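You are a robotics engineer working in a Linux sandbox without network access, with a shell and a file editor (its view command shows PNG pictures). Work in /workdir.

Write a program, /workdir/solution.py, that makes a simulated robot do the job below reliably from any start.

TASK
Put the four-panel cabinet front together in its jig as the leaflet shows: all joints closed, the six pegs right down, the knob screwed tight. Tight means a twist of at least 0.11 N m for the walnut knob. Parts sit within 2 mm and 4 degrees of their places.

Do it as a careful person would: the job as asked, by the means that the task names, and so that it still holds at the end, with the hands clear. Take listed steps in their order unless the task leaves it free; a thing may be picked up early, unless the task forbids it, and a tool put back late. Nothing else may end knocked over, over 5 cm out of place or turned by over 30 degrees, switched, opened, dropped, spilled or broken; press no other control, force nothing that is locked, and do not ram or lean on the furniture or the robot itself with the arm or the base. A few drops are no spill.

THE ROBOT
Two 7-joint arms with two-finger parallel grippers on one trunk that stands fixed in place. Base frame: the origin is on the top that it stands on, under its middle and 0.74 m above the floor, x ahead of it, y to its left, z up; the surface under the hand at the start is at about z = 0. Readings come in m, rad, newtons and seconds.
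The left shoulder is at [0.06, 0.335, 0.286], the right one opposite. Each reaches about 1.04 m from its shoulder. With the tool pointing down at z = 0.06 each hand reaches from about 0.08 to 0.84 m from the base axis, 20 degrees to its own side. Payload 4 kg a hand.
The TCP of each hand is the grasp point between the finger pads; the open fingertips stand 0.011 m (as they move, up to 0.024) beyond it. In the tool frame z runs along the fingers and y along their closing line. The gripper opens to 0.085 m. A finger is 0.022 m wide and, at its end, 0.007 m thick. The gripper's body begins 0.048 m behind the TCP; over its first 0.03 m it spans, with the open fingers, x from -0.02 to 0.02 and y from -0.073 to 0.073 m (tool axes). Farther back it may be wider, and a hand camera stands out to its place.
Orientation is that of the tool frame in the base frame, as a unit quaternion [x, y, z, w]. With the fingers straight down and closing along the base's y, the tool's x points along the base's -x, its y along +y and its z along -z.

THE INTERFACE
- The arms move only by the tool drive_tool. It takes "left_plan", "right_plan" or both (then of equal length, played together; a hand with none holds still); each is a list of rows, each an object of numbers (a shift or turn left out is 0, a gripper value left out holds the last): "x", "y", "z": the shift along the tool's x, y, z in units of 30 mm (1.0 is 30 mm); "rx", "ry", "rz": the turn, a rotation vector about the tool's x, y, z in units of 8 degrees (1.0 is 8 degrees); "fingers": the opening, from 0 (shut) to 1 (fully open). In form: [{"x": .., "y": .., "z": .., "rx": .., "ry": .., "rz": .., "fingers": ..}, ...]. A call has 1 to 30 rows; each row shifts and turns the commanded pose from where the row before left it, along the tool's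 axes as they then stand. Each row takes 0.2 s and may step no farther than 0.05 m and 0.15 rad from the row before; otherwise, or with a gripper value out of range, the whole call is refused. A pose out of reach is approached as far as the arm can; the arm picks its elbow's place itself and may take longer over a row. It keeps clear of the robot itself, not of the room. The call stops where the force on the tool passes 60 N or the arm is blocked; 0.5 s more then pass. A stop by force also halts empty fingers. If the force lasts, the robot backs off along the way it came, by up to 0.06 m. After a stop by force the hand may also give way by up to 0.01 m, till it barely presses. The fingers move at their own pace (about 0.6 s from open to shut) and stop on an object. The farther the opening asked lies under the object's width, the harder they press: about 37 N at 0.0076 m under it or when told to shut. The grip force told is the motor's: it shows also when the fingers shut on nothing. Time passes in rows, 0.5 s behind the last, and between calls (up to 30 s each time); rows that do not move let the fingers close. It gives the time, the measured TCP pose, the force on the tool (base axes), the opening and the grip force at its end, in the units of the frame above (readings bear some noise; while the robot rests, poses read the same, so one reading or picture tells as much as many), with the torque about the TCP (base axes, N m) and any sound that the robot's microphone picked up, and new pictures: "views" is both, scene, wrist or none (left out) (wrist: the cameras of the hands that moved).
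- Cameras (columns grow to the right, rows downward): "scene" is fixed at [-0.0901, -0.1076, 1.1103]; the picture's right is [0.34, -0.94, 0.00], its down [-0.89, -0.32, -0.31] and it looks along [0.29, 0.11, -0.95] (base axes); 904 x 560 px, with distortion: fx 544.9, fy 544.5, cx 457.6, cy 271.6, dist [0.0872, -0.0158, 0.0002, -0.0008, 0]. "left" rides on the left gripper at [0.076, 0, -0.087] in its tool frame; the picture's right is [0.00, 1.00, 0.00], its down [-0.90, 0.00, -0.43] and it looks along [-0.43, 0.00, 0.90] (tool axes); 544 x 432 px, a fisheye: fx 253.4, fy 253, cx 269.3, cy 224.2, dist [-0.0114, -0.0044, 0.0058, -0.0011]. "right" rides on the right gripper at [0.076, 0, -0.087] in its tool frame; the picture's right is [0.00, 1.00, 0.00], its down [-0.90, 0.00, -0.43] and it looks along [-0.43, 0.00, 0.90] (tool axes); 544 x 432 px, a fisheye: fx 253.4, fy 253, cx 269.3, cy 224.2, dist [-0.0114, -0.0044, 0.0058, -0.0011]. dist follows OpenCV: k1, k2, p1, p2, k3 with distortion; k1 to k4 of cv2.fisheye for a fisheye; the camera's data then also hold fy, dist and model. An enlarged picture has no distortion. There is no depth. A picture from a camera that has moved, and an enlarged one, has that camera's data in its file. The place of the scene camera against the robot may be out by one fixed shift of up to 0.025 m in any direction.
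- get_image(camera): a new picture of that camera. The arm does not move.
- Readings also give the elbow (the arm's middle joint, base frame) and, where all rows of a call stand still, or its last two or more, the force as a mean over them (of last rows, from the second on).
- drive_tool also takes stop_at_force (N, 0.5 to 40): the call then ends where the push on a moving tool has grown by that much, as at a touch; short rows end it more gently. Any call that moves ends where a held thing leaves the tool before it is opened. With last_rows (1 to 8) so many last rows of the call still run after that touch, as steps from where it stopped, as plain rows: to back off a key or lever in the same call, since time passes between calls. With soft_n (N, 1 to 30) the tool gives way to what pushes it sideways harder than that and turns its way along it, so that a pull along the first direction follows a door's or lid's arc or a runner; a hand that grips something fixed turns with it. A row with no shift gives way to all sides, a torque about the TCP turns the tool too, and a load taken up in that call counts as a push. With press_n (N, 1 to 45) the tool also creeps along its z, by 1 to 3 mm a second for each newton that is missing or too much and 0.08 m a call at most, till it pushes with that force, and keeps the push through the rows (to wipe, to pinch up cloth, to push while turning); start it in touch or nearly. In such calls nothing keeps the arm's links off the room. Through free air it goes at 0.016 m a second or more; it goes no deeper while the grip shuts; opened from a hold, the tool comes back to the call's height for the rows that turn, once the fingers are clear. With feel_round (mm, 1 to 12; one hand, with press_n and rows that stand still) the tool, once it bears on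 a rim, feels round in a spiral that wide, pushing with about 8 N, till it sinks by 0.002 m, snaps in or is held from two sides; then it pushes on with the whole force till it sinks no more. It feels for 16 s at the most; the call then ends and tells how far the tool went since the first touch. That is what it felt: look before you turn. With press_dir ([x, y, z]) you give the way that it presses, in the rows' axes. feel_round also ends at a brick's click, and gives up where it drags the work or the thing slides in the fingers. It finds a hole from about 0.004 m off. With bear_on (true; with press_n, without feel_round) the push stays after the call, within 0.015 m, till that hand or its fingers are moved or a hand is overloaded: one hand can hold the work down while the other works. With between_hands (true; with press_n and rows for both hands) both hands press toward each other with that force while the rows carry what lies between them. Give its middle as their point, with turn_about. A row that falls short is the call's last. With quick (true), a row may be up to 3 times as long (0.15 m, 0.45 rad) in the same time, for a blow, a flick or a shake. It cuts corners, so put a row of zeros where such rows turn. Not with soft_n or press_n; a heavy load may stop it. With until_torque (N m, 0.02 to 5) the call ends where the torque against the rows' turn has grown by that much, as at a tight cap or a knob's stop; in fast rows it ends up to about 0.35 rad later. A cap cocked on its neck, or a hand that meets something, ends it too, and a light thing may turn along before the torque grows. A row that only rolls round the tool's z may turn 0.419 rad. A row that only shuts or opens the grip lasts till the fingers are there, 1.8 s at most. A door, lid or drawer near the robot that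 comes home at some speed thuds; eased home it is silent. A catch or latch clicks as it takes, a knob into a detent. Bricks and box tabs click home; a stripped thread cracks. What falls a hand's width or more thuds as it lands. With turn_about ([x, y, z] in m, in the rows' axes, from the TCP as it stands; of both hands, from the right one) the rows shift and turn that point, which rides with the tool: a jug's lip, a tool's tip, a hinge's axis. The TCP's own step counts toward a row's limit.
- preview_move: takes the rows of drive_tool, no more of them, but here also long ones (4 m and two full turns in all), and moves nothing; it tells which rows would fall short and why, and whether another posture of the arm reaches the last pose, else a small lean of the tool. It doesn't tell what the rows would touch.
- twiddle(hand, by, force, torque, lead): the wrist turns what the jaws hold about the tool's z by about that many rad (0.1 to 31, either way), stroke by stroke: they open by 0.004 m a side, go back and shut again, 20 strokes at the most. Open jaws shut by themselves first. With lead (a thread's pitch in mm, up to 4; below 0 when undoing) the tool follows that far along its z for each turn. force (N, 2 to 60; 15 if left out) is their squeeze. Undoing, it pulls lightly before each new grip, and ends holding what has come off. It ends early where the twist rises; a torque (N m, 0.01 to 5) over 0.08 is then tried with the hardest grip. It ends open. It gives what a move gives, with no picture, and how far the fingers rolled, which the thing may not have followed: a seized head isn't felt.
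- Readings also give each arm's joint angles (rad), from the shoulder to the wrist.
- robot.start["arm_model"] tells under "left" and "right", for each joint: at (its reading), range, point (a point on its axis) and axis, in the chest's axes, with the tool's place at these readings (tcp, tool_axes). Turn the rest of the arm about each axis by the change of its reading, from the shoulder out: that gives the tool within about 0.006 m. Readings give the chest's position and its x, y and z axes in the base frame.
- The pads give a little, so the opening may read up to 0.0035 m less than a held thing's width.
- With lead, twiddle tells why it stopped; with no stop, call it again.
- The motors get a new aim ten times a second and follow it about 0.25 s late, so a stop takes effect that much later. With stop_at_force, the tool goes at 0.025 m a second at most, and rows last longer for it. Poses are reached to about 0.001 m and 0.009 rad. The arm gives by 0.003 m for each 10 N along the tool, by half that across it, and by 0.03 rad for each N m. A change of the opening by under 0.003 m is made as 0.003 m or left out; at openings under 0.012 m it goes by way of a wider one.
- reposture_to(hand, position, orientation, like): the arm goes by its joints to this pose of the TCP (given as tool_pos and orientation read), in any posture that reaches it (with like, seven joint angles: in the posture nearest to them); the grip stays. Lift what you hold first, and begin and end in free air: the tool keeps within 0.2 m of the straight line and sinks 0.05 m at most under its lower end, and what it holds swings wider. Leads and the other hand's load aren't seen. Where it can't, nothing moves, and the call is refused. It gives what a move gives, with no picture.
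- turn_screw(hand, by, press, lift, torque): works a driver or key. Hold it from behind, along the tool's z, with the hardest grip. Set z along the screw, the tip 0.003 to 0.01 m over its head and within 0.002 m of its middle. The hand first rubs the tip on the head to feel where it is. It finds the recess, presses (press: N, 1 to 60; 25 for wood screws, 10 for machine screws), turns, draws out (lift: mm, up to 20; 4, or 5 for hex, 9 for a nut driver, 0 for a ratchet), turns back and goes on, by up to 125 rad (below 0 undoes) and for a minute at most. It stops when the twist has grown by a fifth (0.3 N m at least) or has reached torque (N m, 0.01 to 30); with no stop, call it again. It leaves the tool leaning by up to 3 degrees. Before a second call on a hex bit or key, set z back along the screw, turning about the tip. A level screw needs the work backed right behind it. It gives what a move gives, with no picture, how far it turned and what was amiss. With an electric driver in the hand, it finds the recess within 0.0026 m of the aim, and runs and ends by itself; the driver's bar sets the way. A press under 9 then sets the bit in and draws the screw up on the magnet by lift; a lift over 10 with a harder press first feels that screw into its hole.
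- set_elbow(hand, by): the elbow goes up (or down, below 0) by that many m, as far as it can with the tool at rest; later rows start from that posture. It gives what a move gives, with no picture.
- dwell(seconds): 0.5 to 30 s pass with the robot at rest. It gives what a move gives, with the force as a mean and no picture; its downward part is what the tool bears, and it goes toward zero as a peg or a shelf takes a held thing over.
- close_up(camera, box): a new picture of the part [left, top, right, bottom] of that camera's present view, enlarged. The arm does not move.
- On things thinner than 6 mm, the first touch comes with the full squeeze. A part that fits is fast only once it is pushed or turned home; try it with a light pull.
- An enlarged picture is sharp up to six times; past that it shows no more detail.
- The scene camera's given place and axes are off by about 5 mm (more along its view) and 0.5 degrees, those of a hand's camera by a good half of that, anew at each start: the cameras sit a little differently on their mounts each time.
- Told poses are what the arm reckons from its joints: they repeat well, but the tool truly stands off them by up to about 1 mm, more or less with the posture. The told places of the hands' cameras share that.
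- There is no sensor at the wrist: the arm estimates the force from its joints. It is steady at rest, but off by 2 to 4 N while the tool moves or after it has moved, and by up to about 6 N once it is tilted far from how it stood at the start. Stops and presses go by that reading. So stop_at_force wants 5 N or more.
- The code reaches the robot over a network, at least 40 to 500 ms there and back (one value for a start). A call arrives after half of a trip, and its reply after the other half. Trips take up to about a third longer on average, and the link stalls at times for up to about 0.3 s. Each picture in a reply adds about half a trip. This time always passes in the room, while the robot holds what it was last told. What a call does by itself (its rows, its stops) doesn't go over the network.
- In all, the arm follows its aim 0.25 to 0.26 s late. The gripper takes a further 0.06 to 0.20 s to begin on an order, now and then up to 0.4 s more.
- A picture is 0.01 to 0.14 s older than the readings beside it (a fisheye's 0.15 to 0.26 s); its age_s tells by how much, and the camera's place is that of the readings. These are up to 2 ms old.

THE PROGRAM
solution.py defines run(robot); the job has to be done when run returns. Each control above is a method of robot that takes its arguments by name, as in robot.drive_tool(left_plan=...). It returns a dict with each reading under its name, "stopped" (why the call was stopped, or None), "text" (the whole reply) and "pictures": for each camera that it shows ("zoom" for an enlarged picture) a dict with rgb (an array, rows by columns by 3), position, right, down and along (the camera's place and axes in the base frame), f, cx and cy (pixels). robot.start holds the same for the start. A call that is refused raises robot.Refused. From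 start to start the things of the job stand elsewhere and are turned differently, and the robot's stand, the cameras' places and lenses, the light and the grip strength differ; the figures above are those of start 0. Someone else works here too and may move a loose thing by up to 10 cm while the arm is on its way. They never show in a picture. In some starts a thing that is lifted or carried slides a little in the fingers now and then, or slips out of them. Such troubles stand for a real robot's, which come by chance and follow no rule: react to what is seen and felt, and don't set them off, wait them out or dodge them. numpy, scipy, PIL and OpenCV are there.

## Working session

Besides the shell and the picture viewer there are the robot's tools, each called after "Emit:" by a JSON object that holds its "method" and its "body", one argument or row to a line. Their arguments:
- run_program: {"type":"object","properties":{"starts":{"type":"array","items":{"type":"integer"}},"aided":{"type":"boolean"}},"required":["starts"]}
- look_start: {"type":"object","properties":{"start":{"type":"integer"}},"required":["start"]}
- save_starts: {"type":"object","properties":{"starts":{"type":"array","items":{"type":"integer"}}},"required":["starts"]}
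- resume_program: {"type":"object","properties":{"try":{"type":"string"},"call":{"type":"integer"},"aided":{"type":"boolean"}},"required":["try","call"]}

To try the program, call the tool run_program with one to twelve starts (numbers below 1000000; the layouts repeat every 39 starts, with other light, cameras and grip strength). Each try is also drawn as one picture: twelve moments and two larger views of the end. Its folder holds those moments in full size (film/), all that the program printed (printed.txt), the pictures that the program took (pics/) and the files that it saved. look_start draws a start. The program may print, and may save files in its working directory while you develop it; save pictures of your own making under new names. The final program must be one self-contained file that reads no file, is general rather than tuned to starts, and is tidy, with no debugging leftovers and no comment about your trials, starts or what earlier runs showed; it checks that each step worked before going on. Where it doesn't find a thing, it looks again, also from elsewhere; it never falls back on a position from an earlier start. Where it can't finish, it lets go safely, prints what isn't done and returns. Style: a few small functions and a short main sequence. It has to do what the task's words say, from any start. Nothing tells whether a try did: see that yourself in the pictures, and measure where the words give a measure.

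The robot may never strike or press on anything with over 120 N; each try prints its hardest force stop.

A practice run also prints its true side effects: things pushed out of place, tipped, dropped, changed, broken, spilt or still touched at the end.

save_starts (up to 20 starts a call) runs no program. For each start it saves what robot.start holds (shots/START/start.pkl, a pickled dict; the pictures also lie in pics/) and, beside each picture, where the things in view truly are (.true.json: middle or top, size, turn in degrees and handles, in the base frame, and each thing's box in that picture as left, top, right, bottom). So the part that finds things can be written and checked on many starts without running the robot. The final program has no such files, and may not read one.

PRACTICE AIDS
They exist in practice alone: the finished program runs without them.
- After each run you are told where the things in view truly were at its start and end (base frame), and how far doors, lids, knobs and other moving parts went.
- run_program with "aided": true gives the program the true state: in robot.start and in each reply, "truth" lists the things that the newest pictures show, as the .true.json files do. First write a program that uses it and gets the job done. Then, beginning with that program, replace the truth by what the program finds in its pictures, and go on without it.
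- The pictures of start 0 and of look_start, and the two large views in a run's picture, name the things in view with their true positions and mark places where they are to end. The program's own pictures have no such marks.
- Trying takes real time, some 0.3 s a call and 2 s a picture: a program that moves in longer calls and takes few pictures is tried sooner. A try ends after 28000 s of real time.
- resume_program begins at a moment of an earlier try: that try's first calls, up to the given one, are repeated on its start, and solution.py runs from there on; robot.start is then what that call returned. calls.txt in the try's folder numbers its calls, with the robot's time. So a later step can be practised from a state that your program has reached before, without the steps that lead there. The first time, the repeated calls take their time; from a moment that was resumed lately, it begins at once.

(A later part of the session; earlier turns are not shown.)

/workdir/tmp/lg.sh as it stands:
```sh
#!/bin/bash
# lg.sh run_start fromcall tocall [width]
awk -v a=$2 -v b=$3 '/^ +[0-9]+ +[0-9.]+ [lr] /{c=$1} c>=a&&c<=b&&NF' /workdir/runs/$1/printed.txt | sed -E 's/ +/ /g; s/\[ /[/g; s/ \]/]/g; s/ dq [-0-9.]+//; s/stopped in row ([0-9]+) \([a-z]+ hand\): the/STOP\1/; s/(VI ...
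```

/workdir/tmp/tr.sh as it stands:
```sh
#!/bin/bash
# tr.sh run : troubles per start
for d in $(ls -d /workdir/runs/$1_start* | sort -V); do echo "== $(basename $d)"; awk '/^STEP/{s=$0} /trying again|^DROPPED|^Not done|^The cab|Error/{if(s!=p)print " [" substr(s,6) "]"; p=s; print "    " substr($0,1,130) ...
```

```bash
cd /workdir; tmp/tr.sh 019; for d in runs/019_*; do echo $d $(grep -c Traceback $d/printed.txt) $(grep '^END' $d/printed.txt); done
```

```text
== 019_start49
x[provoke call 50 clock 99.8]
xthe panel slipped out of the fingers; trying again
x[provoke call 64 clock 138.7]
xthe stile was not between the fingers; trying again
x[install call 115 clock 257.6 middle rail 0]
xthe middle rail slipped out of the fingers; trying again
x[install call 165 clock 352.8 end rail -114]
xthe end rail had to be drawn clear; trying again
xthe end rail slipped out of the fingers; trying again
xthe rail slipped out of the fingers; trying again
x[install call 287 clock 637.3 muntin 57]
xDROPPED ON PURPOSE muntin [ 409.2 -169.6  132.1]
xthe muntin slipped out of the fingers; trying again
x[drive_peg call 423 clock 909.8]
xDROPPED ON PURPOSE peg [ 423.6 -115.3  163.3]
xthe peg slipped out of the fingers; trying again
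x[screw_knob call 542 clock 1156.8]
xDROPPED ON PURPOSE knob [ 466.4 -350.8  140.6]
xthe knob slipped out of the fingers; trying again
x[close_up_joints call 591 clock 1416.0 knob stile 0]
xThe cabinet front is together.
== 019_start69
x[provoke call 49 clock 85.2]
xDROPPED BY HANDS stile 90
xthe stile was turned on purpose; trying again
xthe stile slipped out of the fingers; trying again
x[provoke call 109 clock 218.3]
xthe stile slipped out of the fingers; trying again
x[install call 410 clock 864.4 panel -57]
xthe panel had to be drawn clear; trying again
xDROPPED ON PURPOSE panel [239.  -97.7 129.1]
xthe panel slipped out of the fingers; trying again
x[drive_peg call 551 clock 1126.5]
xDROPPED ON PURPOSE peg [ 459.4 -246.6  161.5]
xthe peg slipped out of the fingers; trying again
x10    the peg is not where it was thought to be; trying again
xNot done, because the peg is not where it was thought to be. Not fitted: knob, peg, peg, peg.
== 019_start71
x[provoke call 49 clock 84.4]
xDROPPED BY HANDS stile 90
xthe stile was turned on purpose; trying again
x[provoke call 122 clock 269.2]
xDROPPED BY HANDS muntin 90
xthe muntin was turned on purpose; trying again
x[install call 174 clock 410.6 plain stile 0]
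xDROPPED ON PURPOSE stile [386.   77.9 128.3]
xthe plain stile slipped out of the fingers; trying again
x[install call 365 clock 804.0 muntin 57]
xDROPPED ON PURPOSE muntin [283.6 118.3 138. ]
xthe muntin slipped out of the fingers; trying again
x[install call 453 clock 960.9 panel -57]
xthe panel had to be drawn clear; trying again
x[screw_knob call 617 clock 1257.7]
xDROPPED ON PURPOSE knob [ 462.2 -226.4  149.3]
xthe knob slipped out of the fingers; trying again
xthe knob does not stand in its place; trying again
xa knob is not to be found; trying again
xthe knob was not between the fingers; trying again
xa knob is not to be found; trying again
xthe knob was not between the fingers; trying again
xa knob is not to be found; trying again
xthe knob was not between the fingers; trying again
xa knob is not to be found; trying again
xthe knob was not between the fingers; trying again
xa knob is not to be found; trying again
xNot done, because the knob was not between the fingers. Not fitted: knob.
== 019_start93
x[provoke call 49 clock 85.7]
xthe stile was not between the fingers; trying again
x[provoke call 60 clock 104.1]
xDROPPED BY HANDS rail 90
xthe rail was turned on purpose; trying again
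x[install call 275 clock 533.2 muntin -57]
xDROPPED ON PURPOSE muntin [ 361.1 -139.5  131.4]
xthe muntin slipped out of the fingers; trying again
xa muntin is not to be found; trying again
x9    no hand can get at the muntin; trying again
xNot done, because no hand can get at the muntin. Not fitted: knob stile, muntin, panel, panel, knob, peg, peg, peg, peg, peg, peg.
== 019_start97
x[provoke call 48 clock 90.4]
xDROPPED BY HANDS muntin 90
xthe muntin was turned on purpose; trying again
x[provoke call 97 clock 217.0]
xDROPPED BY HANDS rail 90
xthe rail was turned on purpose; trying again
x[install call 266 clock 591.4 panel -57]
xthe panel or something else was in the way of the fingers; trying again
xthe panel had to be drawn clear; trying again
x[drive_peg call 452 clock 956.0]
xDROPPED ON PURPOSE peg [430.7  73.8 163.5]
xthe peg slipped out of the fingers; trying again
x10    no hand can get at the fallen peg; trying again
xNot done, because no hand can get at the fallen peg. Not fitted: knob, fallen peg, peg, peg, peg, peg.
== 019_start104
x[provoke call 48 clock 93.3]
xDROPPED BY HANDS stile 90
xthe stile was turned on purpose; trying again
x[provoke call 106 clock 268.6]
xDROPPED BY HANDS muntin 90
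xthe muntin was turned on purpose; trying again
xthe fallen muntin slipped out of the fingers; trying again
x[install call 164 clock 415.1 plain stile 0]
xthe plain stile slipped out of the fingers; trying again
x[drive_peg call 507 clock 1156.3]
xDROPPED ON PURPOSE peg [374.3  32.7 162. ]
xthe peg slipped out of the fingers; trying again
== 019_start123
x[provoke call 49 clock 92.5]
xthe panel slipped out of the fingers; trying again
x[provoke call 60 clock 112.2]
xDROPPED BY HANDS rail 90
xthe rail was turned on purpose; trying again
x[install call 107 clock 223.6 plain stile 0]
xDROPPED ON PURPOSE stile [392.   62.9 136.6]
xthe plain stile slipped out of the fingers; trying again
x[install call 240 clock 500.1 panel -57]
xthe panel slipped out of the fingers; trying again
xthe panel is not where it was thought to be; trying again
xthe panel slipped out of the fingers; trying again
xthe right hand could not take the panel over; trying again
xthe panel is not where it was thought to be; trying again
x6    the panel was not between the fingers; trying again
xNot done, because the panel was not between the fingers. Not fitted: knob stile, muntin, muntin, panel, panel, panel, knob, peg, p
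== 019_start134
x[provoke call 48 clock 82.8]
xDROPPED ON PURPOSE rail [465.3  97.3 331.1]
xthe rail slipped out of the fingers; trying again
x[provoke call 61 clock 107.5]
xthe fallen muntin slipped out of the fingers; trying again
x[install call 83 clock 160.7 plain stile 0]
xthe rail is not where it was seen; trying again
xthe rail or something else was in the way of the fingers; trying again
x[drive_peg call 438 clock 803.2]
xDROPPED ON PURPOSE peg [424.   62.5 164. ]
xthe peg slipped out of the fingers; trying again
x[drive_peg call 483 clock 891.3]
xDROPPED ON PURPOSE peg [339.8  59.  164. ]
xthe peg slipped out of the fingers; trying again
== 019_start146
x[provoke call 49 clock 98.8]
xDROPPED BY HANDS stile 180
xthe stile was turned on purpose; trying again
x[provoke call 98 clock 232.7]
xDROPPED BY HANDS panel 180
xthe panel was turned on purpose; trying again
x[install call 149 clock 385.9 plain stile 0]
xthe plain stile slipped out of the fingers; trying again
x[install call 403 clock 956.7 panel 57]
xthe panel slipped out of the fingers; trying again
x[install call 482 clock 1119.3 knob stile 0]
xthe knob stile slipped out of the fingers; trying again
x[drive_peg call 536 clock 1225.0]
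xDROPPED ON PURPOSE peg [489.1 -47.1 167.6]
xthe peg slipped out of the fingers; trying again
x[screw_knob call 641 clock 1449.7]
xDROPPED ON PURPOSE knob [ 379.5 -227.8  132.8]
xthe knob slipped out of the fingers; trying again
x[close_up_joints call 692 clock 1720.0 knob stile 0]
xThe cabinet front is together.
== 019_start155
x[provoke call 49 clock 90.9]
xDROPPED BY HANDS muntin 90
xthe muntin was turned on purpose; trying again
xthe fallen muntin was not between the fingers; trying again
xthe muntin slipped out of the fingers; trying again
x[provoke call 131 clock 306.6]
xthe rail slipped out of the fingers; trying again
x[install call 146 clock 341.0 plain stile 0]
xthe plain stile is not where it was thought to be; trying again
xthe stile slipped out of the fingers; trying again
xno hand can get at the fallen stile; trying again
xthe stile is not where it was seen; trying again
xno hand can get at the fallen stile; trying again
xthe stile is not where it was seen; trying again
xno hand can get at the fallen stile; trying again
xthe stile is not where it was seen; trying again
xno hand can get at the fallen stile; trying again
xthe stile is not where it was seen; trying again
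xno hand can get at the fallen stile; trying again
xNot done, because the stile is not where it was seen. Not fitted: knob stile, stile, end rail, middle rail, end rail, muntin, munt
runs/019_start104 1 END clock 1190.5 calls 525 cpu 42.311481467
runs/019_start123 0 END clock 1241.4 calls 579 cpu 131.328909777
runs/019_start134 1 END clock 917.1 calls 501 cpu 51.278880596
runs/019_start146 0 END clock 1730.1 calls 698 cpu 67.781093598
runs/019_start155 0 END clock 730.3 calls 353 cpu 100.196566083
runs/019_start49 0 END clock 1426.1 calls 597 cpu 47.736698751
runs/019_start69 0 END clock 1195.8 calls 615 cpu 80.954808768
runs/019_start71 0 END clock 1643.4 calls 822 cpu 90.877710341
runs/019_start93 0 END clock 600.4 calls 313 cpu 74.757496503
runs/019_start97 0 END clock 988.3 calls 470 cpu 50.687602644
```

```bash
cd /workdir; for s in 104 134; do grep -B8 -A32 Traceback runs/019_start$s/printed.txt | cut -c1-170 | grep -v '^ *$' | grep -v '\^\^'; done
```

```text
  VIEW 94 call 521 look/look_at/look_down_on/orange_patch/find_stray_peg/find_pegs/recover
PATCH 150 457
   522 1187.1 r move      travel    n 1 to [359.7 -34.1 199. ] err [-0.39  0.52  0.21] [1. 3. 0.] dq 0.00 w 85.0 F [ 1.7 -1.7 -1.4] 
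  VIEW 95 call 523 look/look_at/look_down_on/orange_patch/find_stray_peg/find_pegs/recover
PATCH 45 386
RECT (397.2629699707031, 29.990516662597656) 9.701425552368164 43.17134094238281 14.03624439239502
   524 1190.5 r move      travel    n 7 to [409.2 -17.9 150.9] err [-0.14  0.43  0.69] [-1. -4.  1.] dq 0.02 w 85.0 F [-0.1 -0.5 -1.4] 
  VIEW 96 call 525 look/check_place/bring/bring/shift/plan_fetch/bring_over
Traceback (most recent call last):
  File "solution.py", line 1740, in run
    _run(Proxy(robot))
  File "solution.py", line 1655, in run
    assemble(bench)
  File "solution.py", line 1784, in assemble
    _assemble(bench)
  File "solution.py", line 1643, in assemble
    persist(bench, drive_peg, hole)
  File "solution.py", line 1737, in persist
    return _persist(bench, step, *place)
  File "solution.py", line 1629, in persist
    return step(bench, *details)
  File "solution.py", line 1558, in drive_peg
    if not (peg.name or set_peg(bench, peg, hole)) or press_down(bench, peg, 15) > 3:
  File "solution.py", line 1542, in set_peg
    hold, goal = bring_over(bench, peg, hole, PEG_FOOT, find_hole, tilts)
  File "solution.py", line 1507, in bring_over
    hold, goal = plan_fetch(bench, part, upright(part, (*place[:2], foot)), tilts)
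  File "solution.py", line 1182, in plan_fetch
    shift(bench, part, *detour)
  File "solution.py", line 1155, in shift
    bring(bench, part, hold, goal)
  File "solution.py", line 1754, in bring
  VIEW 103 call 497 look/look_at/look_down_on/orange_patch/find_stray_peg/find_pegs/recover
PATCH 150 442
   498  913.6 r move      travel    n 1 to [282.7 -26.1 204. ] err [-0.23 -0.69 -0.09] [-1. -3.  0.] dq 0.00 w 85.3 F [-0.7  0.4  0.3] 
  VIEW 104 call 499 look/look_at/look_down_on/orange_patch/find_stray_peg/find_pegs/recover
PATCH 45 337
RECT (321.3180236816406, 40.30223846435547) 8.240419387817383 42.38665771484375 78.11134338378906
   500  917.1 r move      travel    n13 to [245.7  56.2 134.5] err [-0.22 -0.02 -0.23] [ 1. -1.  2.] dq 0.14 w 85.3 F [ 1.3 -0.5 -2.5] 
  VIEW 105 call 501 look/check_place/bring/bring/bring_over/set_peg/drive_peg
Traceback (most recent call last):
  File "solution.py", line 1740, in run
    _run(Proxy(robot))
  File "solution.py", line 1655, in run
    assemble(bench)
  File "solution.py", line 1784, in assemble
    _assemble(bench)
  File "solution.py", line 1643, in assemble
    persist(bench, drive_peg, hole)
  File "solution.py", line 1737, in persist
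    return _persist(bench, step, *place)
  File "solution.py", line 1629, in persist
    return step(bench, *details)
  File "solution.py", line 1558, in drive_peg
    if not (peg.name or set_peg(bench, peg, hole)) or press_down(bench, peg, 15) > 3:
  File "solution.py", line 1542, in set_peg
    hold, goal = bring_over(bench, peg, hole, PEG_FOOT, find_hole, tilts)
  File "solution.py", line 1508, in bring_over
    bring(bench, part, hold, goal)
  File "solution.py", line 1754, in bring
    try: _bring(bench, part, hold, goal)
  File "solution.py", line 1145, in bring
    check_place(bench, hold.arm, part)
  File "solution.py", line 1064, in check_place
```

```bash
cd /workdir; tmp/lg.sh 019_start69 551 575; cat tmp/vw.py
```

```text
 551 1126.5 l let_go press_dow n 4 to [419.2 115.6 179.8] err [-0.59 0.12 0.2] [-1. -4. 0.] w 83.2 F [0.2 -0.1 -0.3] 
STEP drive_peg call 551 clock 1126.5
 552 1130.3 l move park n12 to [380. 560. 400.] err [1.8 -0.6 -0.7] [4. 2. -6.] w 85.2 F [-0.9 -1. -2.1] 
 553 1132.1 r move travel n 6 to [440.5 -343.9 158.9] err [-0.56 0.84 -0.65] [2. 2. 1.] w 85.2 F [2.5 1.3 0.2] 
 VIEW 105 check_place
 MEASURE v105 peg True moved [0.25 -0.26] 0.0 jig [128.28 -346.79] 77.8 | draw peg off [-0.29 0.8] 179.0 z [0.008, 0.05] tilt 0
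 555 1133.7 r come_down take n 2 to [440.7 -344.2 84.9] err [-0.31 -0.2 0.05] [2. -0. -1.] w 18.0 F [1. 0.9 -2.3] 
 556 1135.5 r feel come_down n 6 to [440.7 -344.2 58.9] err [-0.81 -0.5 -0.05] [2. -0. -1.] w 18.0 F [0.1 0.1 -2.] 
 557 1136.5 r fingers 0.0 err [-0.31 -0.4 0.05] w 8.0 F [0.1 -0.3 -2.5] 
 558 1138.2 r go bring n 5 to [440.7 -344.2 158.9] err [-0.71 -0.2 0.05] [2. -0. -1.] w 8.0 F [1.2 0.3 -1.2] 
 559 1139.5 r move travel n 3 to [459.3 -246.8 161.6] err [0.54 0.26 -0.46] [-6. -1. 1.] w 18.4 F [1.8 -0.5 -2.2] 
 560 1140.8 r fingers 85.0 err [-0.07 0.06 0.12] w 85.2 F [1.2 -0.2 -1.6] 
DROPPED ON PURPOSE peg [459.4 -246.6 161.5]
the peg slipped out of the fingers; trying again
 561 1142.2 r move travel n 4 to [370.8 -330. 173.] err [-0.5 -0.8 0.1] [6. -4. 0.] w 85.2 F [1.4 1.3 -1.7] 
 VIEW 106 look_at
 VIEW 107 find_pegs
 MEASURE v107 peg True moved [-2.5 1.25] 0.0 jig [113.62 -416.88] 77.8 | draw peg off [-6.69 -35.34] -180.0 z [0.008, 0.05] tilt 0
 MEASURE v107 peg True moved [-2.59 1.27] 0.0 jig [120.93 -382.65] 77.8 | draw peg off [0.49 -1.09] -180.0 z [0.008, 0.05] tilt 0
 MEASURE v107 peg False moved [0. 0.] 0.0 jig [130.92 -349.72] 77.8 | draw peg off [10.36 31.88] -180.0 z [0.008, 0.05] tilt 0
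 MEASURE v107 peg False moved [0. 0.] 0.0 jig [138.33 -315.51] 77.8 | draw peg off [-19.36 -51.88] 99.0 z [0.023, 0.033] tilt 90
 MEASURE v107 peg False moved [0. 0.] 0.0 jig [145.73 -281.3] 77.8 | draw peg off [-12.08 -17.65] 99.0 z [0.023, 0.033] tilt 90
 MEASURE v107 peg True moved [8.66 -7.36] 0.0 jig [161.77 -254.49] 77.8 | draw peg off [3.85 9.23] 99.0 z [0.023, 0.033] tilt 90
 564 1145.1 r move travel n 4 to [473.9 -251.8 158.9] err [0.45 0.97 -0.75] [-3. 8. -3.] w 85.2 F [0.1 1.2 -0.6] 
 VIEW 108 check_place
 MEASURE v108 peg False moved [0. 0.] 0.0 jig [161.77 -254.49] 77.8 | draw peg off [3.85 9.23] 99.0 z [0.023, 0.033] tilt 90
the peg is not where it was thought to be; trying again
 566 1146.4 r move travel n 3 to [370.8 -330. 173.] err [-1.1 -0.4 0.1] [-0. -4. -6.] w 85.2 F [2.2 0.1 -0.4] 
 VIEW 109 look_at
 VIEW 110 find_pegs
 MEASURE v110 peg True moved [0.04 1.63] 0.0 jig [113.16 -416.49] 77.8 | draw peg off [-7.15 -34.96] -180.0 z [0.008, 0.05] tilt 0
 MEASURE v110 peg True moved [-0.11 1.86] 0.0 jig [120.41 -382.05] 77.8 | draw peg off [-0.03 -0.49] -180.0 z [0.008, 0.05] tilt 0
 MEASURE v110 peg False moved [0. 0.] 0.0 jig [127.92 -349.7] 77.8 | draw peg off [7.36 31.88] -180.0 z [0.008, 0.05] tilt 0
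 MEASURE v110 peg False moved [0. 0.] 0.0 jig [135.33 -315.5] 77.8 | draw peg off [-22.36 -51.88] 99.0 z [0.023, 0.033] tilt 90
 MEASURE v110 peg False moved [0. 0.] 0.0 jig [142.73 -281.29] 77.8 | draw peg off [-15.08 -17.65] 99.0 z [0.023, 0.033] tilt 90
 MEASURE v110 peg True moved [11.53 -6.85] 0.0 jig [161.64 -253.97] 77.8 | draw peg off [3.72 9.74] 99.0 z [0.023, 0.033] tilt 90
 569 1149.4 r move travel n 4 to [473.7 -251.3 158.9] err [0.58 0.16 -0.25] [3. 5. 7.] w 85.2 F [1.3 0.8 -1.4] 
 VIEW 111 check_place
 MEASURE v111 peg False moved [0. 0.] 0.0 jig [161.64 -253.97] 77.8 | draw peg off [3.72 9.74] 99.0 z [0.023, 0.033] tilt 90
the peg is not where it was thought to be; trying again
 571 1150.7 r move travel n 3 to [367.8 -330. 173.] err [-1.2 0.3 -0.2] [-0. -4. -6.] w 85.2 F [1.2 3.1 -1.7] 
 VIEW 112 look_at
 VIEW 113 find_pegs
 MEASURE v113 peg True moved [0.33 1.57] 0.0 jig [113.45 -416.56] 77.8 | draw peg off [-6.86 -35.02] -180.0 z [0.008, 0.05] tilt 0
 MEASURE v113 peg True moved [0.14 1.61] 0.0 jig [120.66 -382.31] 77.8 | draw peg off [0.22 -0.75] -180.0 z [0.008, 0.05] tilt 0
 MEASURE v113 peg False moved [0. 0.] 0.0 jig [127.92 -349.7] 77.8 | draw peg off [7.36 31.88] -180.0 z [0.008, 0.05] tilt 0
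 MEASURE v113 peg False moved [0. 0.] 0.0 jig [135.33 -315.5] 77.8 | draw peg off [-22.36 -51.88] 99.0 z [0.023, 0.033] tilt 90
 MEASURE v113 peg False moved [0. 0.] 0.0 jig [142.73 -281.29] 77.8 | draw peg off [-15.08 -17.65] 99.0 z [0.023, 0.033] tilt 90
 MEASURE v113 peg True moved [11.82 -6.91] 0.0 jig [161.93 -254.03] 77.8 | draw peg off [4.01 9.68] 99.0 z [0.023, 0.033] tilt 90
 574 1154.4 r move travel n 3 to [474. -251.3 158.9] err [-0.61 -0.78 -0.55] [-3. 4. -3.] w 85.2 F [0.1 0.2 -0.9] 
 VIEW 114 check_place
 MEASURE v114 peg False moved [0. 0.] 0.0 jig [161.93 -254.03] 77.8 | draw peg off [4.01 9.68] 99.0 z [0.023, 0.033] tilt 90
the peg is not where it was thought to be; trying again
"""vw.py out run:n run:n ... : montage of views"""
import sys;sys.path.insert(0,'tmp');from mock import *
load(globals())
ims=[];C={}
for a in sys.argv[2:]:
    r,ns=a.split(':')
    V=C.setdefault(r,None) or read_views(r,globals());C[r]=V
    for n in ns.split(','):
        v=V[int(n)];im=v.picture['rgb'][...,::-1];h,w=im.shape[:2];s=min(600/w,450/h)
        im=cv2.resize(im,None,fx=s,fy=s,interpolation=cv2.INTER_AREA);o=np.zeros((450,600,3),np.uint8);o[:im.shape[0],:im.shape[1]]=im
        cv2.putText(o,f'{r} v{v.n} {v.tag[:40]}',(4,14),0,.45,(0,255,255),1);ims.append(o)
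c=2 if len(ims)<=4 else 3
while len(ims)%c: ims.append(ims[0]*0)
cv2.imwrite(sys.argv[1],np.vstack([np.hstack(ims[i:i+c]) for i in range(0,len(ims),c)]))
```

```bash
cd /workdir; for s in 104 134; do grep -A60 Traceback runs/019_start$s/printed.txt | cut -c1-170 | grep -v '^ *$' | grep -v '\^\^' | tail -9; done; python3 tmp/vw.py tmp/a.jpg 019_start69:107,108 019_start104:95,96 019_start134:104,105
```

```text
    r = _measure(bench, view, part, *a, **k)
  File "solution.py", line 782, in measure
    edges = visible_edges(bench, view, part)
  File "solution.py", line 764, in visible_edges
    glare = view.rgb(around(points, 2)).min((0, 2)) > 228
  File "solution.py", line 523, in rgb
    return np.moveaxis(cv2.remap(image, self.pixels(points).astype(np.float32), None, cv2.INTER_LINEAR), -1, 0)
cv2.error: OpenCV(4.12.0) /io/opencv/modules/imgproc/src/imgwarp.cpp:1703: error: (-215:Assertion failed) !_map1.empty() in function 'remap'
END clock 1190.5 calls 525 cpu 42.311481467
    r = _measure(bench, view, part, *a, **k)
  File "solution.py", line 782, in measure
    edges = visible_edges(bench, view, part)
  File "solution.py", line 764, in visible_edges
    glare = view.rgb(around(points, 2)).min((0, 2)) > 228
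  File "solution.py", line 523, in rgb
    return np.moveaxis(cv2.remap(image, self.pixels(points).astype(np.float32), None, cv2.INTER_LINEAR), -1, 0)
cv2.error: OpenCV(4.12.0) /io/opencv/modules/imgproc/src/imgwarp.cpp:1703: error: (-215:Assertion failed) !_map1.empty() in function 'remap'
END clock 917.1 calls 501 cpu 51.278880596
```

View /workdir/tmp/a.jpg

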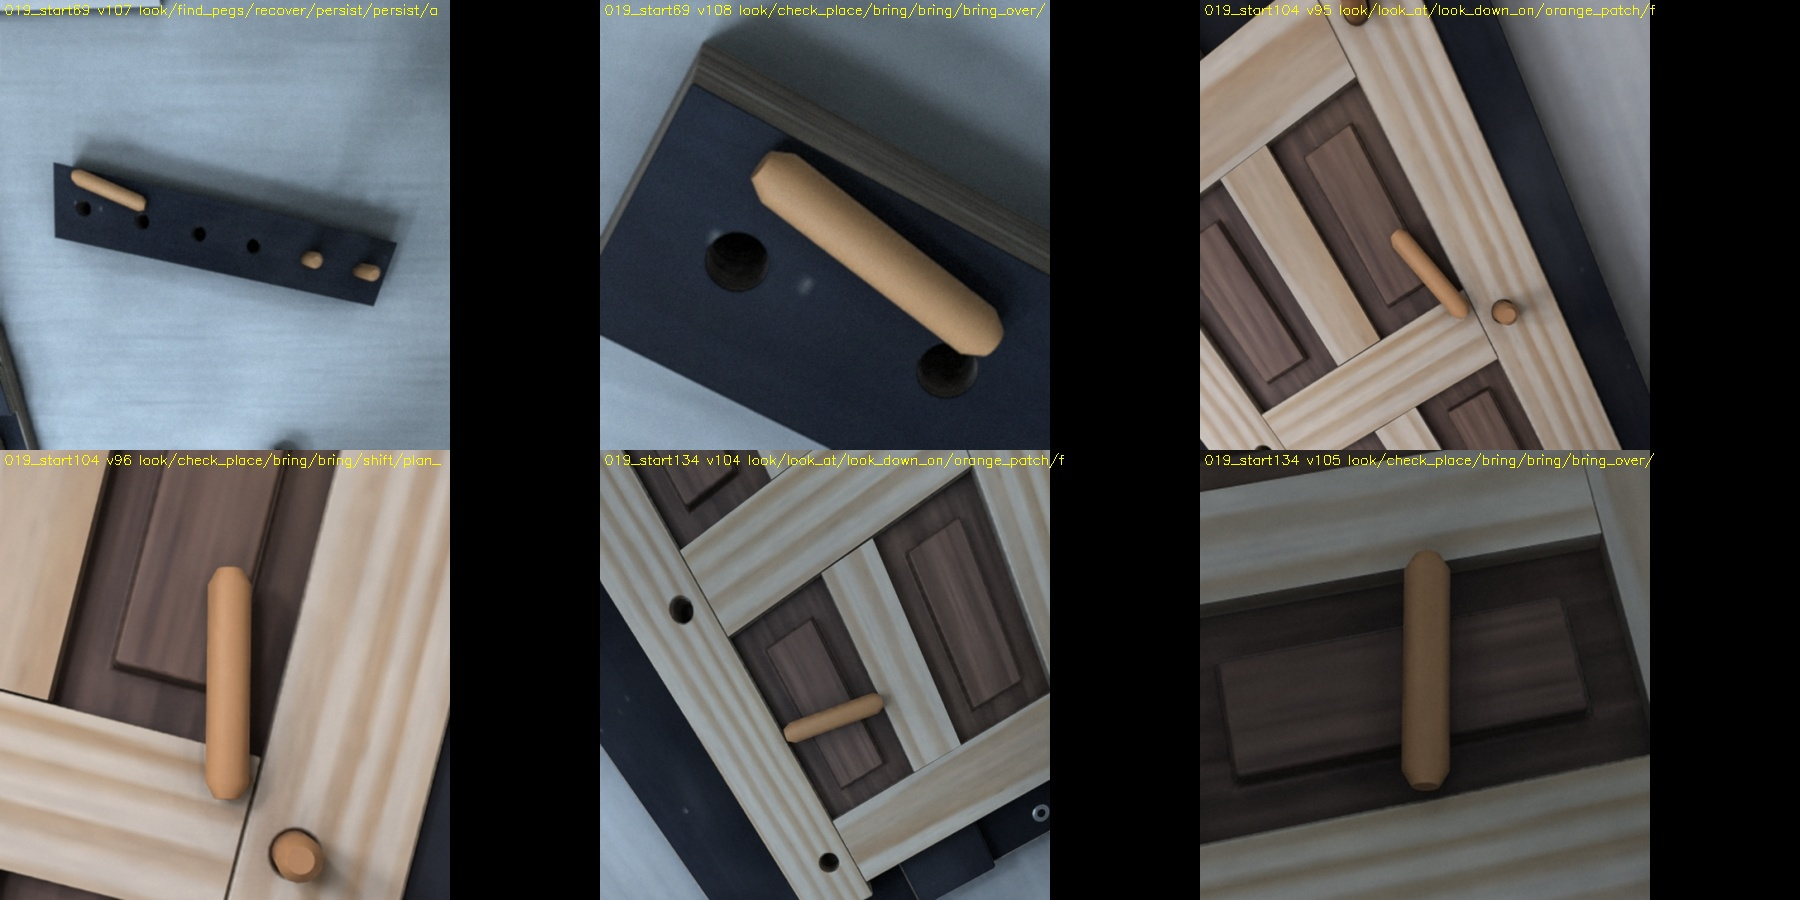

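```bash
cd /workdir; tmp/lg.sh 019_start93 283 320 150 | head -60
```

```text
 283 549.9 r fingers 85.0 err [-0.14 -0.16 -0.61] w 85.1 F [1.8 1.5 1.4] 
DROPPED ON PURPOSE muntin [361.1 -139.5 131.4]
the muntin slipped out of the fingers; trying again
 284 551.4 r move travel n 4 to [295.1 -177.6 253.] err [0.09 0.3 0.5] [1. -2. 0.] w 85.1 F [0.7 -0.8 0.1] 
 VIEW 61 look_at
 286 555.0 r move park n10 to [380. -467.6 400.] err [0.4 -1.6 -0.8] [3. -3. 0.] w 85.1 F [-0.2 0.7 -0.1] 
 287 557.8 l move travel n11 to [523.8 312.4 283.] err [-0.3 -1.3 -1.] [6. 2. -4.] w 85.1 F [0.2 -0.4 0.6] 
 VIEW 62 looks
 289 559.8 l move travel n 6 to [273.8 312.4 283.] err [0.3 0.2 -0.1] [-4. -8. -2.] w 85.1 F [1. 1.4 0.9] 
 VIEW 63 looks
 291 562.2 l move travel n 8 to [213.8 12.4 283.] err [-0.4 -0.7 1.2] [-6. 4. 4.] w 85.1 F [0. 0.5 1.1] 
 VIEW 64 looks
 293 566.9 l move park n16 to [380. 560. 400.] err [1. 0.1 -0.7] [-2. 1. 1.] w 85.1 F [-0.5 -0.2 0.7] 
 294 569.3 r move travel n 5 to [523.8 -407.6 283.] err [0.2 0.6 0.3] [-2. 6. 0.] w 85.1 F [1. 0.3 0.5] 
 VIEW 65 looks
 296 572.0 r move travel n 6 to [273.8 -407.6 283.] err [0.2 0.8 -0.9] [2. 4. 0.] w 85.1 F [0.3 -0.7 0.8] 
 VIEW 66 looks
 298 574.5 r move travel n 8 to [213.8 -107.6 283.] err [0.1 0.8 0.] [-4. -4. 6.] w 85.1 F [1.3 1.5 1.1] 
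 VIEW 67 looks
 300 580.6 r move park n13 to [380. -467.6 400.] err [-0.7 -0.7 -0.1] [4. -1. -2.] w 85.1 F [0.9 0.2 0.3] 
 301 583.4 l move travel n11 to [573.8 262.4 283.] err [0.5 -0.3 -0.6] [2. -0. 2.] w 85.1 F [-0.8 1.8 0.9] 
 VIEW 68 looks
 303 585.6 l move travel n 7 to [323.8 262.4 283.] err [-0.1 0.2 0.4] [-2. -4. -2.] w 85.1 F [-0.3 0.7 0.7] 
 VIEW 69 looks
 305 587.9 l move travel n 8 to [263.8 -37.6 283.] err [0.3 -0.8 0.] [6. 4. 4.] w 85.1 F [0.7 0.5 0.6] 
 VIEW 70 looks
 307 592.1 l move park n17 to [380. 560. 400.] err [1.7 1. -0.9] [-8. -3. -1.] w 85.1 F [1.7 0.2 -0.8] 
 308 594.9 r move travel n 7 to [573.8 -357.6 283.] err [-1.6 -0.5 -1.] [-2. -0. -2.] w 85.1 F [1.3 0.3 1.9] 
 VIEW 71 looks
 310 597.2 r move travel n 7 to [323.8 -357.6 283.] err [0.3 -0.1 0.3] [4. -2. -2.] w 85.1 F [2.2 0.2 0.9] 
 VIEW 72 looks
 312 600.4 r move travel n 8 to [263.8 -57.6 283.] err [1. -0.3 0.2] [0. 6. 2.] w 85.1 F [1.1 -0.2 0.5] 
 VIEW 73 looks
a muntin is not to be found; trying again
no hand can get at the muntin; trying again
no hand can get at the muntin; trying again
no hand can get at the muntin; trying again
no hand can get at the muntin; trying again
no hand can get at the muntin; trying again
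no hand can get at the muntin; trying again
no hand can get at the muntin; trying again
no hand can get at the muntin; trying again
no hand can get at the muntin; trying again
Not done, because no hand can get at the muntin. Not fitted: knob stile, muntin, panel, panel, knob, peg, peg, peg, peg, peg, peg.
END clock 600.4 calls 313 cpu 74.757496503
```

```bash
cd /workdir; tmp/lg.sh 019_start123 240 600 190 | grep -E 'MEASURE|trying|SET RIGHT|FACE|fingers' | cut -c1-175 | head -70
```

```text
 MEASURE v58 panel True moved [-2.38 1.03] -2.2 jig [25.55 -358.14] 89.8 | raised panel off [-0.38 0.03] 179.8 z [0.0, 0.019] tilt 0
 245 513.4 r fingers 0.0 err [0.18 -0.23 0.13] w 52.4 F [-1.6 1.3 0.5] 
the panel slipped out of the fingers; trying again
 MEASURE v60 panel True moved [1.65 0.77] 1.9 jig [-45.63 -94.45] 65.9 | raised panel off [1.65 -0.23] -0.1 z [0.009, 0.047] tilt 23
FACE 0.3494091
 MEASURE v61 panel False moved [0. 0.] 0.0 jig [-45.63 -94.45] 65.9 | raised panel off [1.65 -0.23] -0.1 z [0.009, 0.047] tilt 23
the panel is not where it was thought to be; trying again
 MEASURE v63 panel True moved [1.31 0.48] 1.7 jig [-45.97 -94.74] 65.8 | raised panel off [1.31 -0.52] -0.3 z [0.009, 0.047] tilt 23
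FACE 0.32750416
 MEASURE v65 panel True moved [1.6 0.36] 1.6 jig [-45.68 -94.87] 65.7 | raised panel off [1.6 -0.64] -0.4 z [0.009, 0.047] tilt 23
 264 546.4 r fingers 0.0 err [-0.33 0.55 0.23] w 49.3 F [-1.3 1.3 0.1] 
the panel slipped out of the fingers; trying again
 MEASURE v67 panel True moved [-0.29 -2.2] 2.5 jig [-110.52 -151.48] 74.5 | raised panel off [1.71 -0.2] 0.5 z [-0.005, 0.03] tilt 162
FACE 0.007826805
 MEASURE v68 panel True moved [-0.14 0.25] -0.1 jig [-110.66 -151.23] 74.4 | raised panel off [1.58 0.04] 0.4 z [-0.005, 0.03] tilt 162
 276 572.7 l fingers 0.0 err [-0.27 0.22 0.29] w 51.7 F [-2.1 -0.7 1.1] 
 283 600.1 r fingers 74.5 err [-0.58 -0.08 -0.14] w 74.4 F [-0.5 0.6 0.3] 
 285 605.5 r fingers 0.0 err [0. 0. 0.] w 14.1 F [-1.3 0.7 -1.1] STOP1 held thing left the tool; 
the right hand could not take the panel over; trying again
 MEASURE v69 panel False moved [0. 0.] 0.0 jig [-110.66 -151.23] 74.4 | raised panel off [1.58 10.04] -0.6 z [0.0, 0.053] tilt 90
the panel is not where it was thought to be; trying again
 MEASURE v83 panel False moved [0. 0.] 0.0 jig [-113.23 -155.28] 72.0 | raised panel off [-1. 6.] -3.0 z [0.0, 0.053] tilt 90
 MEASURE v85 panel False moved [0. 0.] 0.0 jig [-113.23 -155.28] 72.0 | raised panel off [-1. 6.] -3.0 z [0.0, 0.053] tilt 90
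 335 722.8 l fingers 0.0 err [-1.06 0.08 0.39] w 18.7 F [-1.1 0. 0.3] 
the panel was not between the fingers; trying again
 MEASURE v99 panel False moved [0. 0.] 0.0 jig [-125.23 -152.29] 72.0 | raised panel off [-9. 8.] 0.0 z [0.0, 0.053] tilt 90
 MEASURE v101 panel False moved [0. 0.] 0.0 jig [-125.23 -152.29] 72.0 | raised panel off [-9. 8.] 0.0 z [0.0, 0.053] tilt 90
 377 819.9 l fingers 0.0 err [-0.16 0.28 -0.11] w 18.7 F [-2.3 -0.2 1.4] 
the panel was not between the fingers; trying again
 MEASURE v115 panel False moved [0. 0.] 0.0 jig [-128.23 -152.29] 92.0 | raised panel off [-2. 1.] 20.0 z [0.0, 0.053] tilt 90
 MEASURE v117 panel False moved [0. 0.] 0.0 jig [-128.23 -152.29] 92.0 | raised panel off [-2. 1.] 20.0 z [0.0, 0.053] tilt 90
 416 897.6 r fingers 0.0 err [-0.15 0.65 0.39] w 18.7 F [1.5 1.5 1.4] 
the panel was not between the fingers; trying again
 MEASURE v131 panel False moved [0. 0.] 0.0 jig [-131.24 -149.29] 72.0 | raised panel off [-3. 4.] -21.0 z [0.0, 0.053] tilt 90
 MEASURE v133 panel False moved [0. 0.] 0.0 jig [-131.24 -149.29] 72.0 | raised panel off [-3. 4.] -21.0 z [0.0, 0.053] tilt 90
 456 981.2 r fingers 0.0 err [-0.52 0.25 0.09] w 18.7 F [-0.1 0.9 -0.2] 
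the panel was not between the fingers; trying again
 MEASURE v147 panel False moved [0. 0.] 0.0 jig [-137.23 -155.3] 92.0 | raised panel off [-4. -3.] 20.0 z [0.0, 0.053] tilt 90
 MEASURE v149 panel False moved [0. 0.] 0.0 jig [-137.23 -155.3] 92.0 | raised panel off [-4. -3.] 20.0 z [0.0, 0.053] tilt 90
 497 1069.2 l fingers 0.0 err [-0.7 0.7 0.13] w 18.7 F [0.7 -1.5 3.4] 
the panel was not between the fingers; trying again
 MEASURE v163 panel False moved [0. 0.] 0.0 jig [-143.23 -155.3] 108.0 | raised panel off [-4. 0.] 15.0 z [0.0, 0.053] tilt 90
 MEASURE v165 panel False moved [0. 0.] 0.0 jig [-143.23 -155.3] 108.0 | raised panel off [-4. 0.] 15.0 z [0.0, 0.053] tilt 90
 537 1154.2 l fingers 0.0 err [-1.1 0.3 0.33] w 18.7 F [-2.1 -0.2 1.2] 
the panel was not between the fingers; trying again
 MEASURE v179 panel False moved [0. 0.] 0.0 jig [-152.23 -158.31] 108.0 | raised panel off [-8. -1.] -1.0 z [0.0, 0.053] tilt 90
 MEASURE v181 panel False moved [0. 0.] 0.0 jig [-152.23 -158.31] 108.0 | raised panel off [-8. -1.] -1.0 z [0.0, 0.053] tilt 90
 577 1237.1 l fingers 0.0 err [0.1 -0.6 0.53] w 18.7 F [-2.4 -0.6 -0.8] 
Not done, because the panel was not between the fingers. Not fitted: knob stile, muntin, muntin, panel, panel, panel, knob, peg, peg, peg, peg, peg, peg.
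```

```bash
cd /workdir; tmp/lg.sh 019_start123 272 296 190; python3 tmp/vw.py tmp/a.jpg 019_start93:61,67,73 019_start123:67,69,85
```

```text
 272 567.5 l move travel n30 to [198.5 -157.3 124.2] err [-3.38 0.56 0.31] [5. -2. -3.] w 85.1 F [0.3 -0.6 -0.8] 
 VIEW 68 check_place
 MEASURE v68 panel True moved [-0.14 0.25] -0.1 jig [-110.66 -151.23] 74.4 | raised panel off [1.58 0.04] 0.4 z [-0.005, 0.03] tilt 162
 274 569.1 l come_down take n 2 to [194.2 -171.8 51.8] err [0.23 -0.88 0.49] [-1. 6. 0.] w 62.5 F [-0.9 0.3 -1.2] 
 275 571.0 l feel come_down n 6 to [194.2 -171.8 25.8] err [-0.37 0.22 -0.51] [-1. 6. 0.] w 62.5 F [-1.9 0. 1.] 
 276 572.7 l fingers 0.0 err [-0.27 0.22 0.29] w 51.7 F [-2.1 -0.7 1.1] 
 277 574.4 l go bring n 5 to [198.3 -157. 124.2] err [-0.02 1.1 -0.29] [-1. 9. -0.] w 51.7 F [-1.9 -0.3 -0.2] 
 278 585.9 l REPOSTURE [1. 0.58 -0.3 1.76 0.07 0.64 0.54] -> [-0.15 0.8 0. 1.96 -1.24 1.7 -1.93] got [-0.15 0.81 -0. 1.95 -1.23 1.7 -1.93] 
 279 586.9 l move travel n 1 to [411.6 88.7 286.] err [0.16 -0.29 -0.3] [0. 1. -2.] w 50.4 F [-1.9 1.1 -0.5] 
 280 588.4 l go hand_over n 4 to [396.3 16.3 260.] err [-0.16 -0.31 -0.4] [-1. 0. 5.] w 50.4 F [-3.1 1. 0.5] 
 282 598.9 r move take_over n41 to [448. -94.5 260.] err [0.2 -0.13 -0.4] [0. -6. -3.] w 85.1 F [-1.3 0.4 0.9] 
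 283 600.1 r fingers 74.5 err [-0.58 -0.08 -0.14] w 74.4 F [-0.5 0.6 0.3] 
 284 604.2 r feel take_over n17 to [448. -14.5 260.] err [-0.8 -0.33 -0.3] [-3. 3. 0.] w 74.4 F [0.3 -1.2 1.7] 
 285 605.5 r fingers 0.0 err [0. 0. 0.] w 14.1 F [-1.3 0.7 -1.1] STOP1 held thing left the tool; 
 286 608.5 r withdraw take_over n 7 to [447.4 -104.3 259.8] err [-0.13 -0.2 0.09] [0. -3. -3.] w 74.8 F [-0.1 1.6 1.3] 
 287 609.4 l go set_aside n 1 to [396.2 16.2 259.8] err [0.91 -0.59 1.06] [0. -3. 3.] w 18.7 F [-1.9 2.5 1.2] 
 289 619.1 r move park n40 to [380. -417.8 400.] err [-0.1 -0.09 0.5] [-3. -0. 4.] w 85.1 F [-0.7 1.3 -1.4] 
 291 630.0 l move travel n46 to [198.3 -157. 124.2] err [-1.12 0.2 -0.09] [1. 3. 2.] w 18.7 F [-0.5 0. -0.1] 
 292 631.5 l go set_down n 4 to [194.2 -171.8 47.8] err [-0.07 -0.28 0.09] [1. 3. 3.] w 18.7 F [-1.4 -2.1 0.] 
 293 633.5 l feel set_down n 5 to [194.2 -171.8 25.8] err [0.73 -0.48 8.69] [-8. 3. -4.] w 18.7 F [-2. 0.8 -0.1] STOP5 force on the tool changed 
 294 635.9 l let_go set_down n 4 to [199.4 -157. 132.8] err [-1.35 -0.55 0.55] [3. -8. 1.] w 84.7 F [-0.9 -0.2 -0.9] 
the right hand could not take the panel over; trying again
 295 637.3 l move travel n 2 to [193. -175.9 124.] err [0.08 0.42 -0.17] [4. 1. -1.] w 84.7 F [-0.7 -0.4 -0.2] 
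 VIEW 69 check_place
 MEASURE v69 panel False moved [0. 0.] 0.0 jig [-110.66 -151.23] 74.4 | raised panel off [1.58 10.04] -0.6 z [0.0, 0.053] tilt 90
the panel is not where it was thought to be; trying again
```

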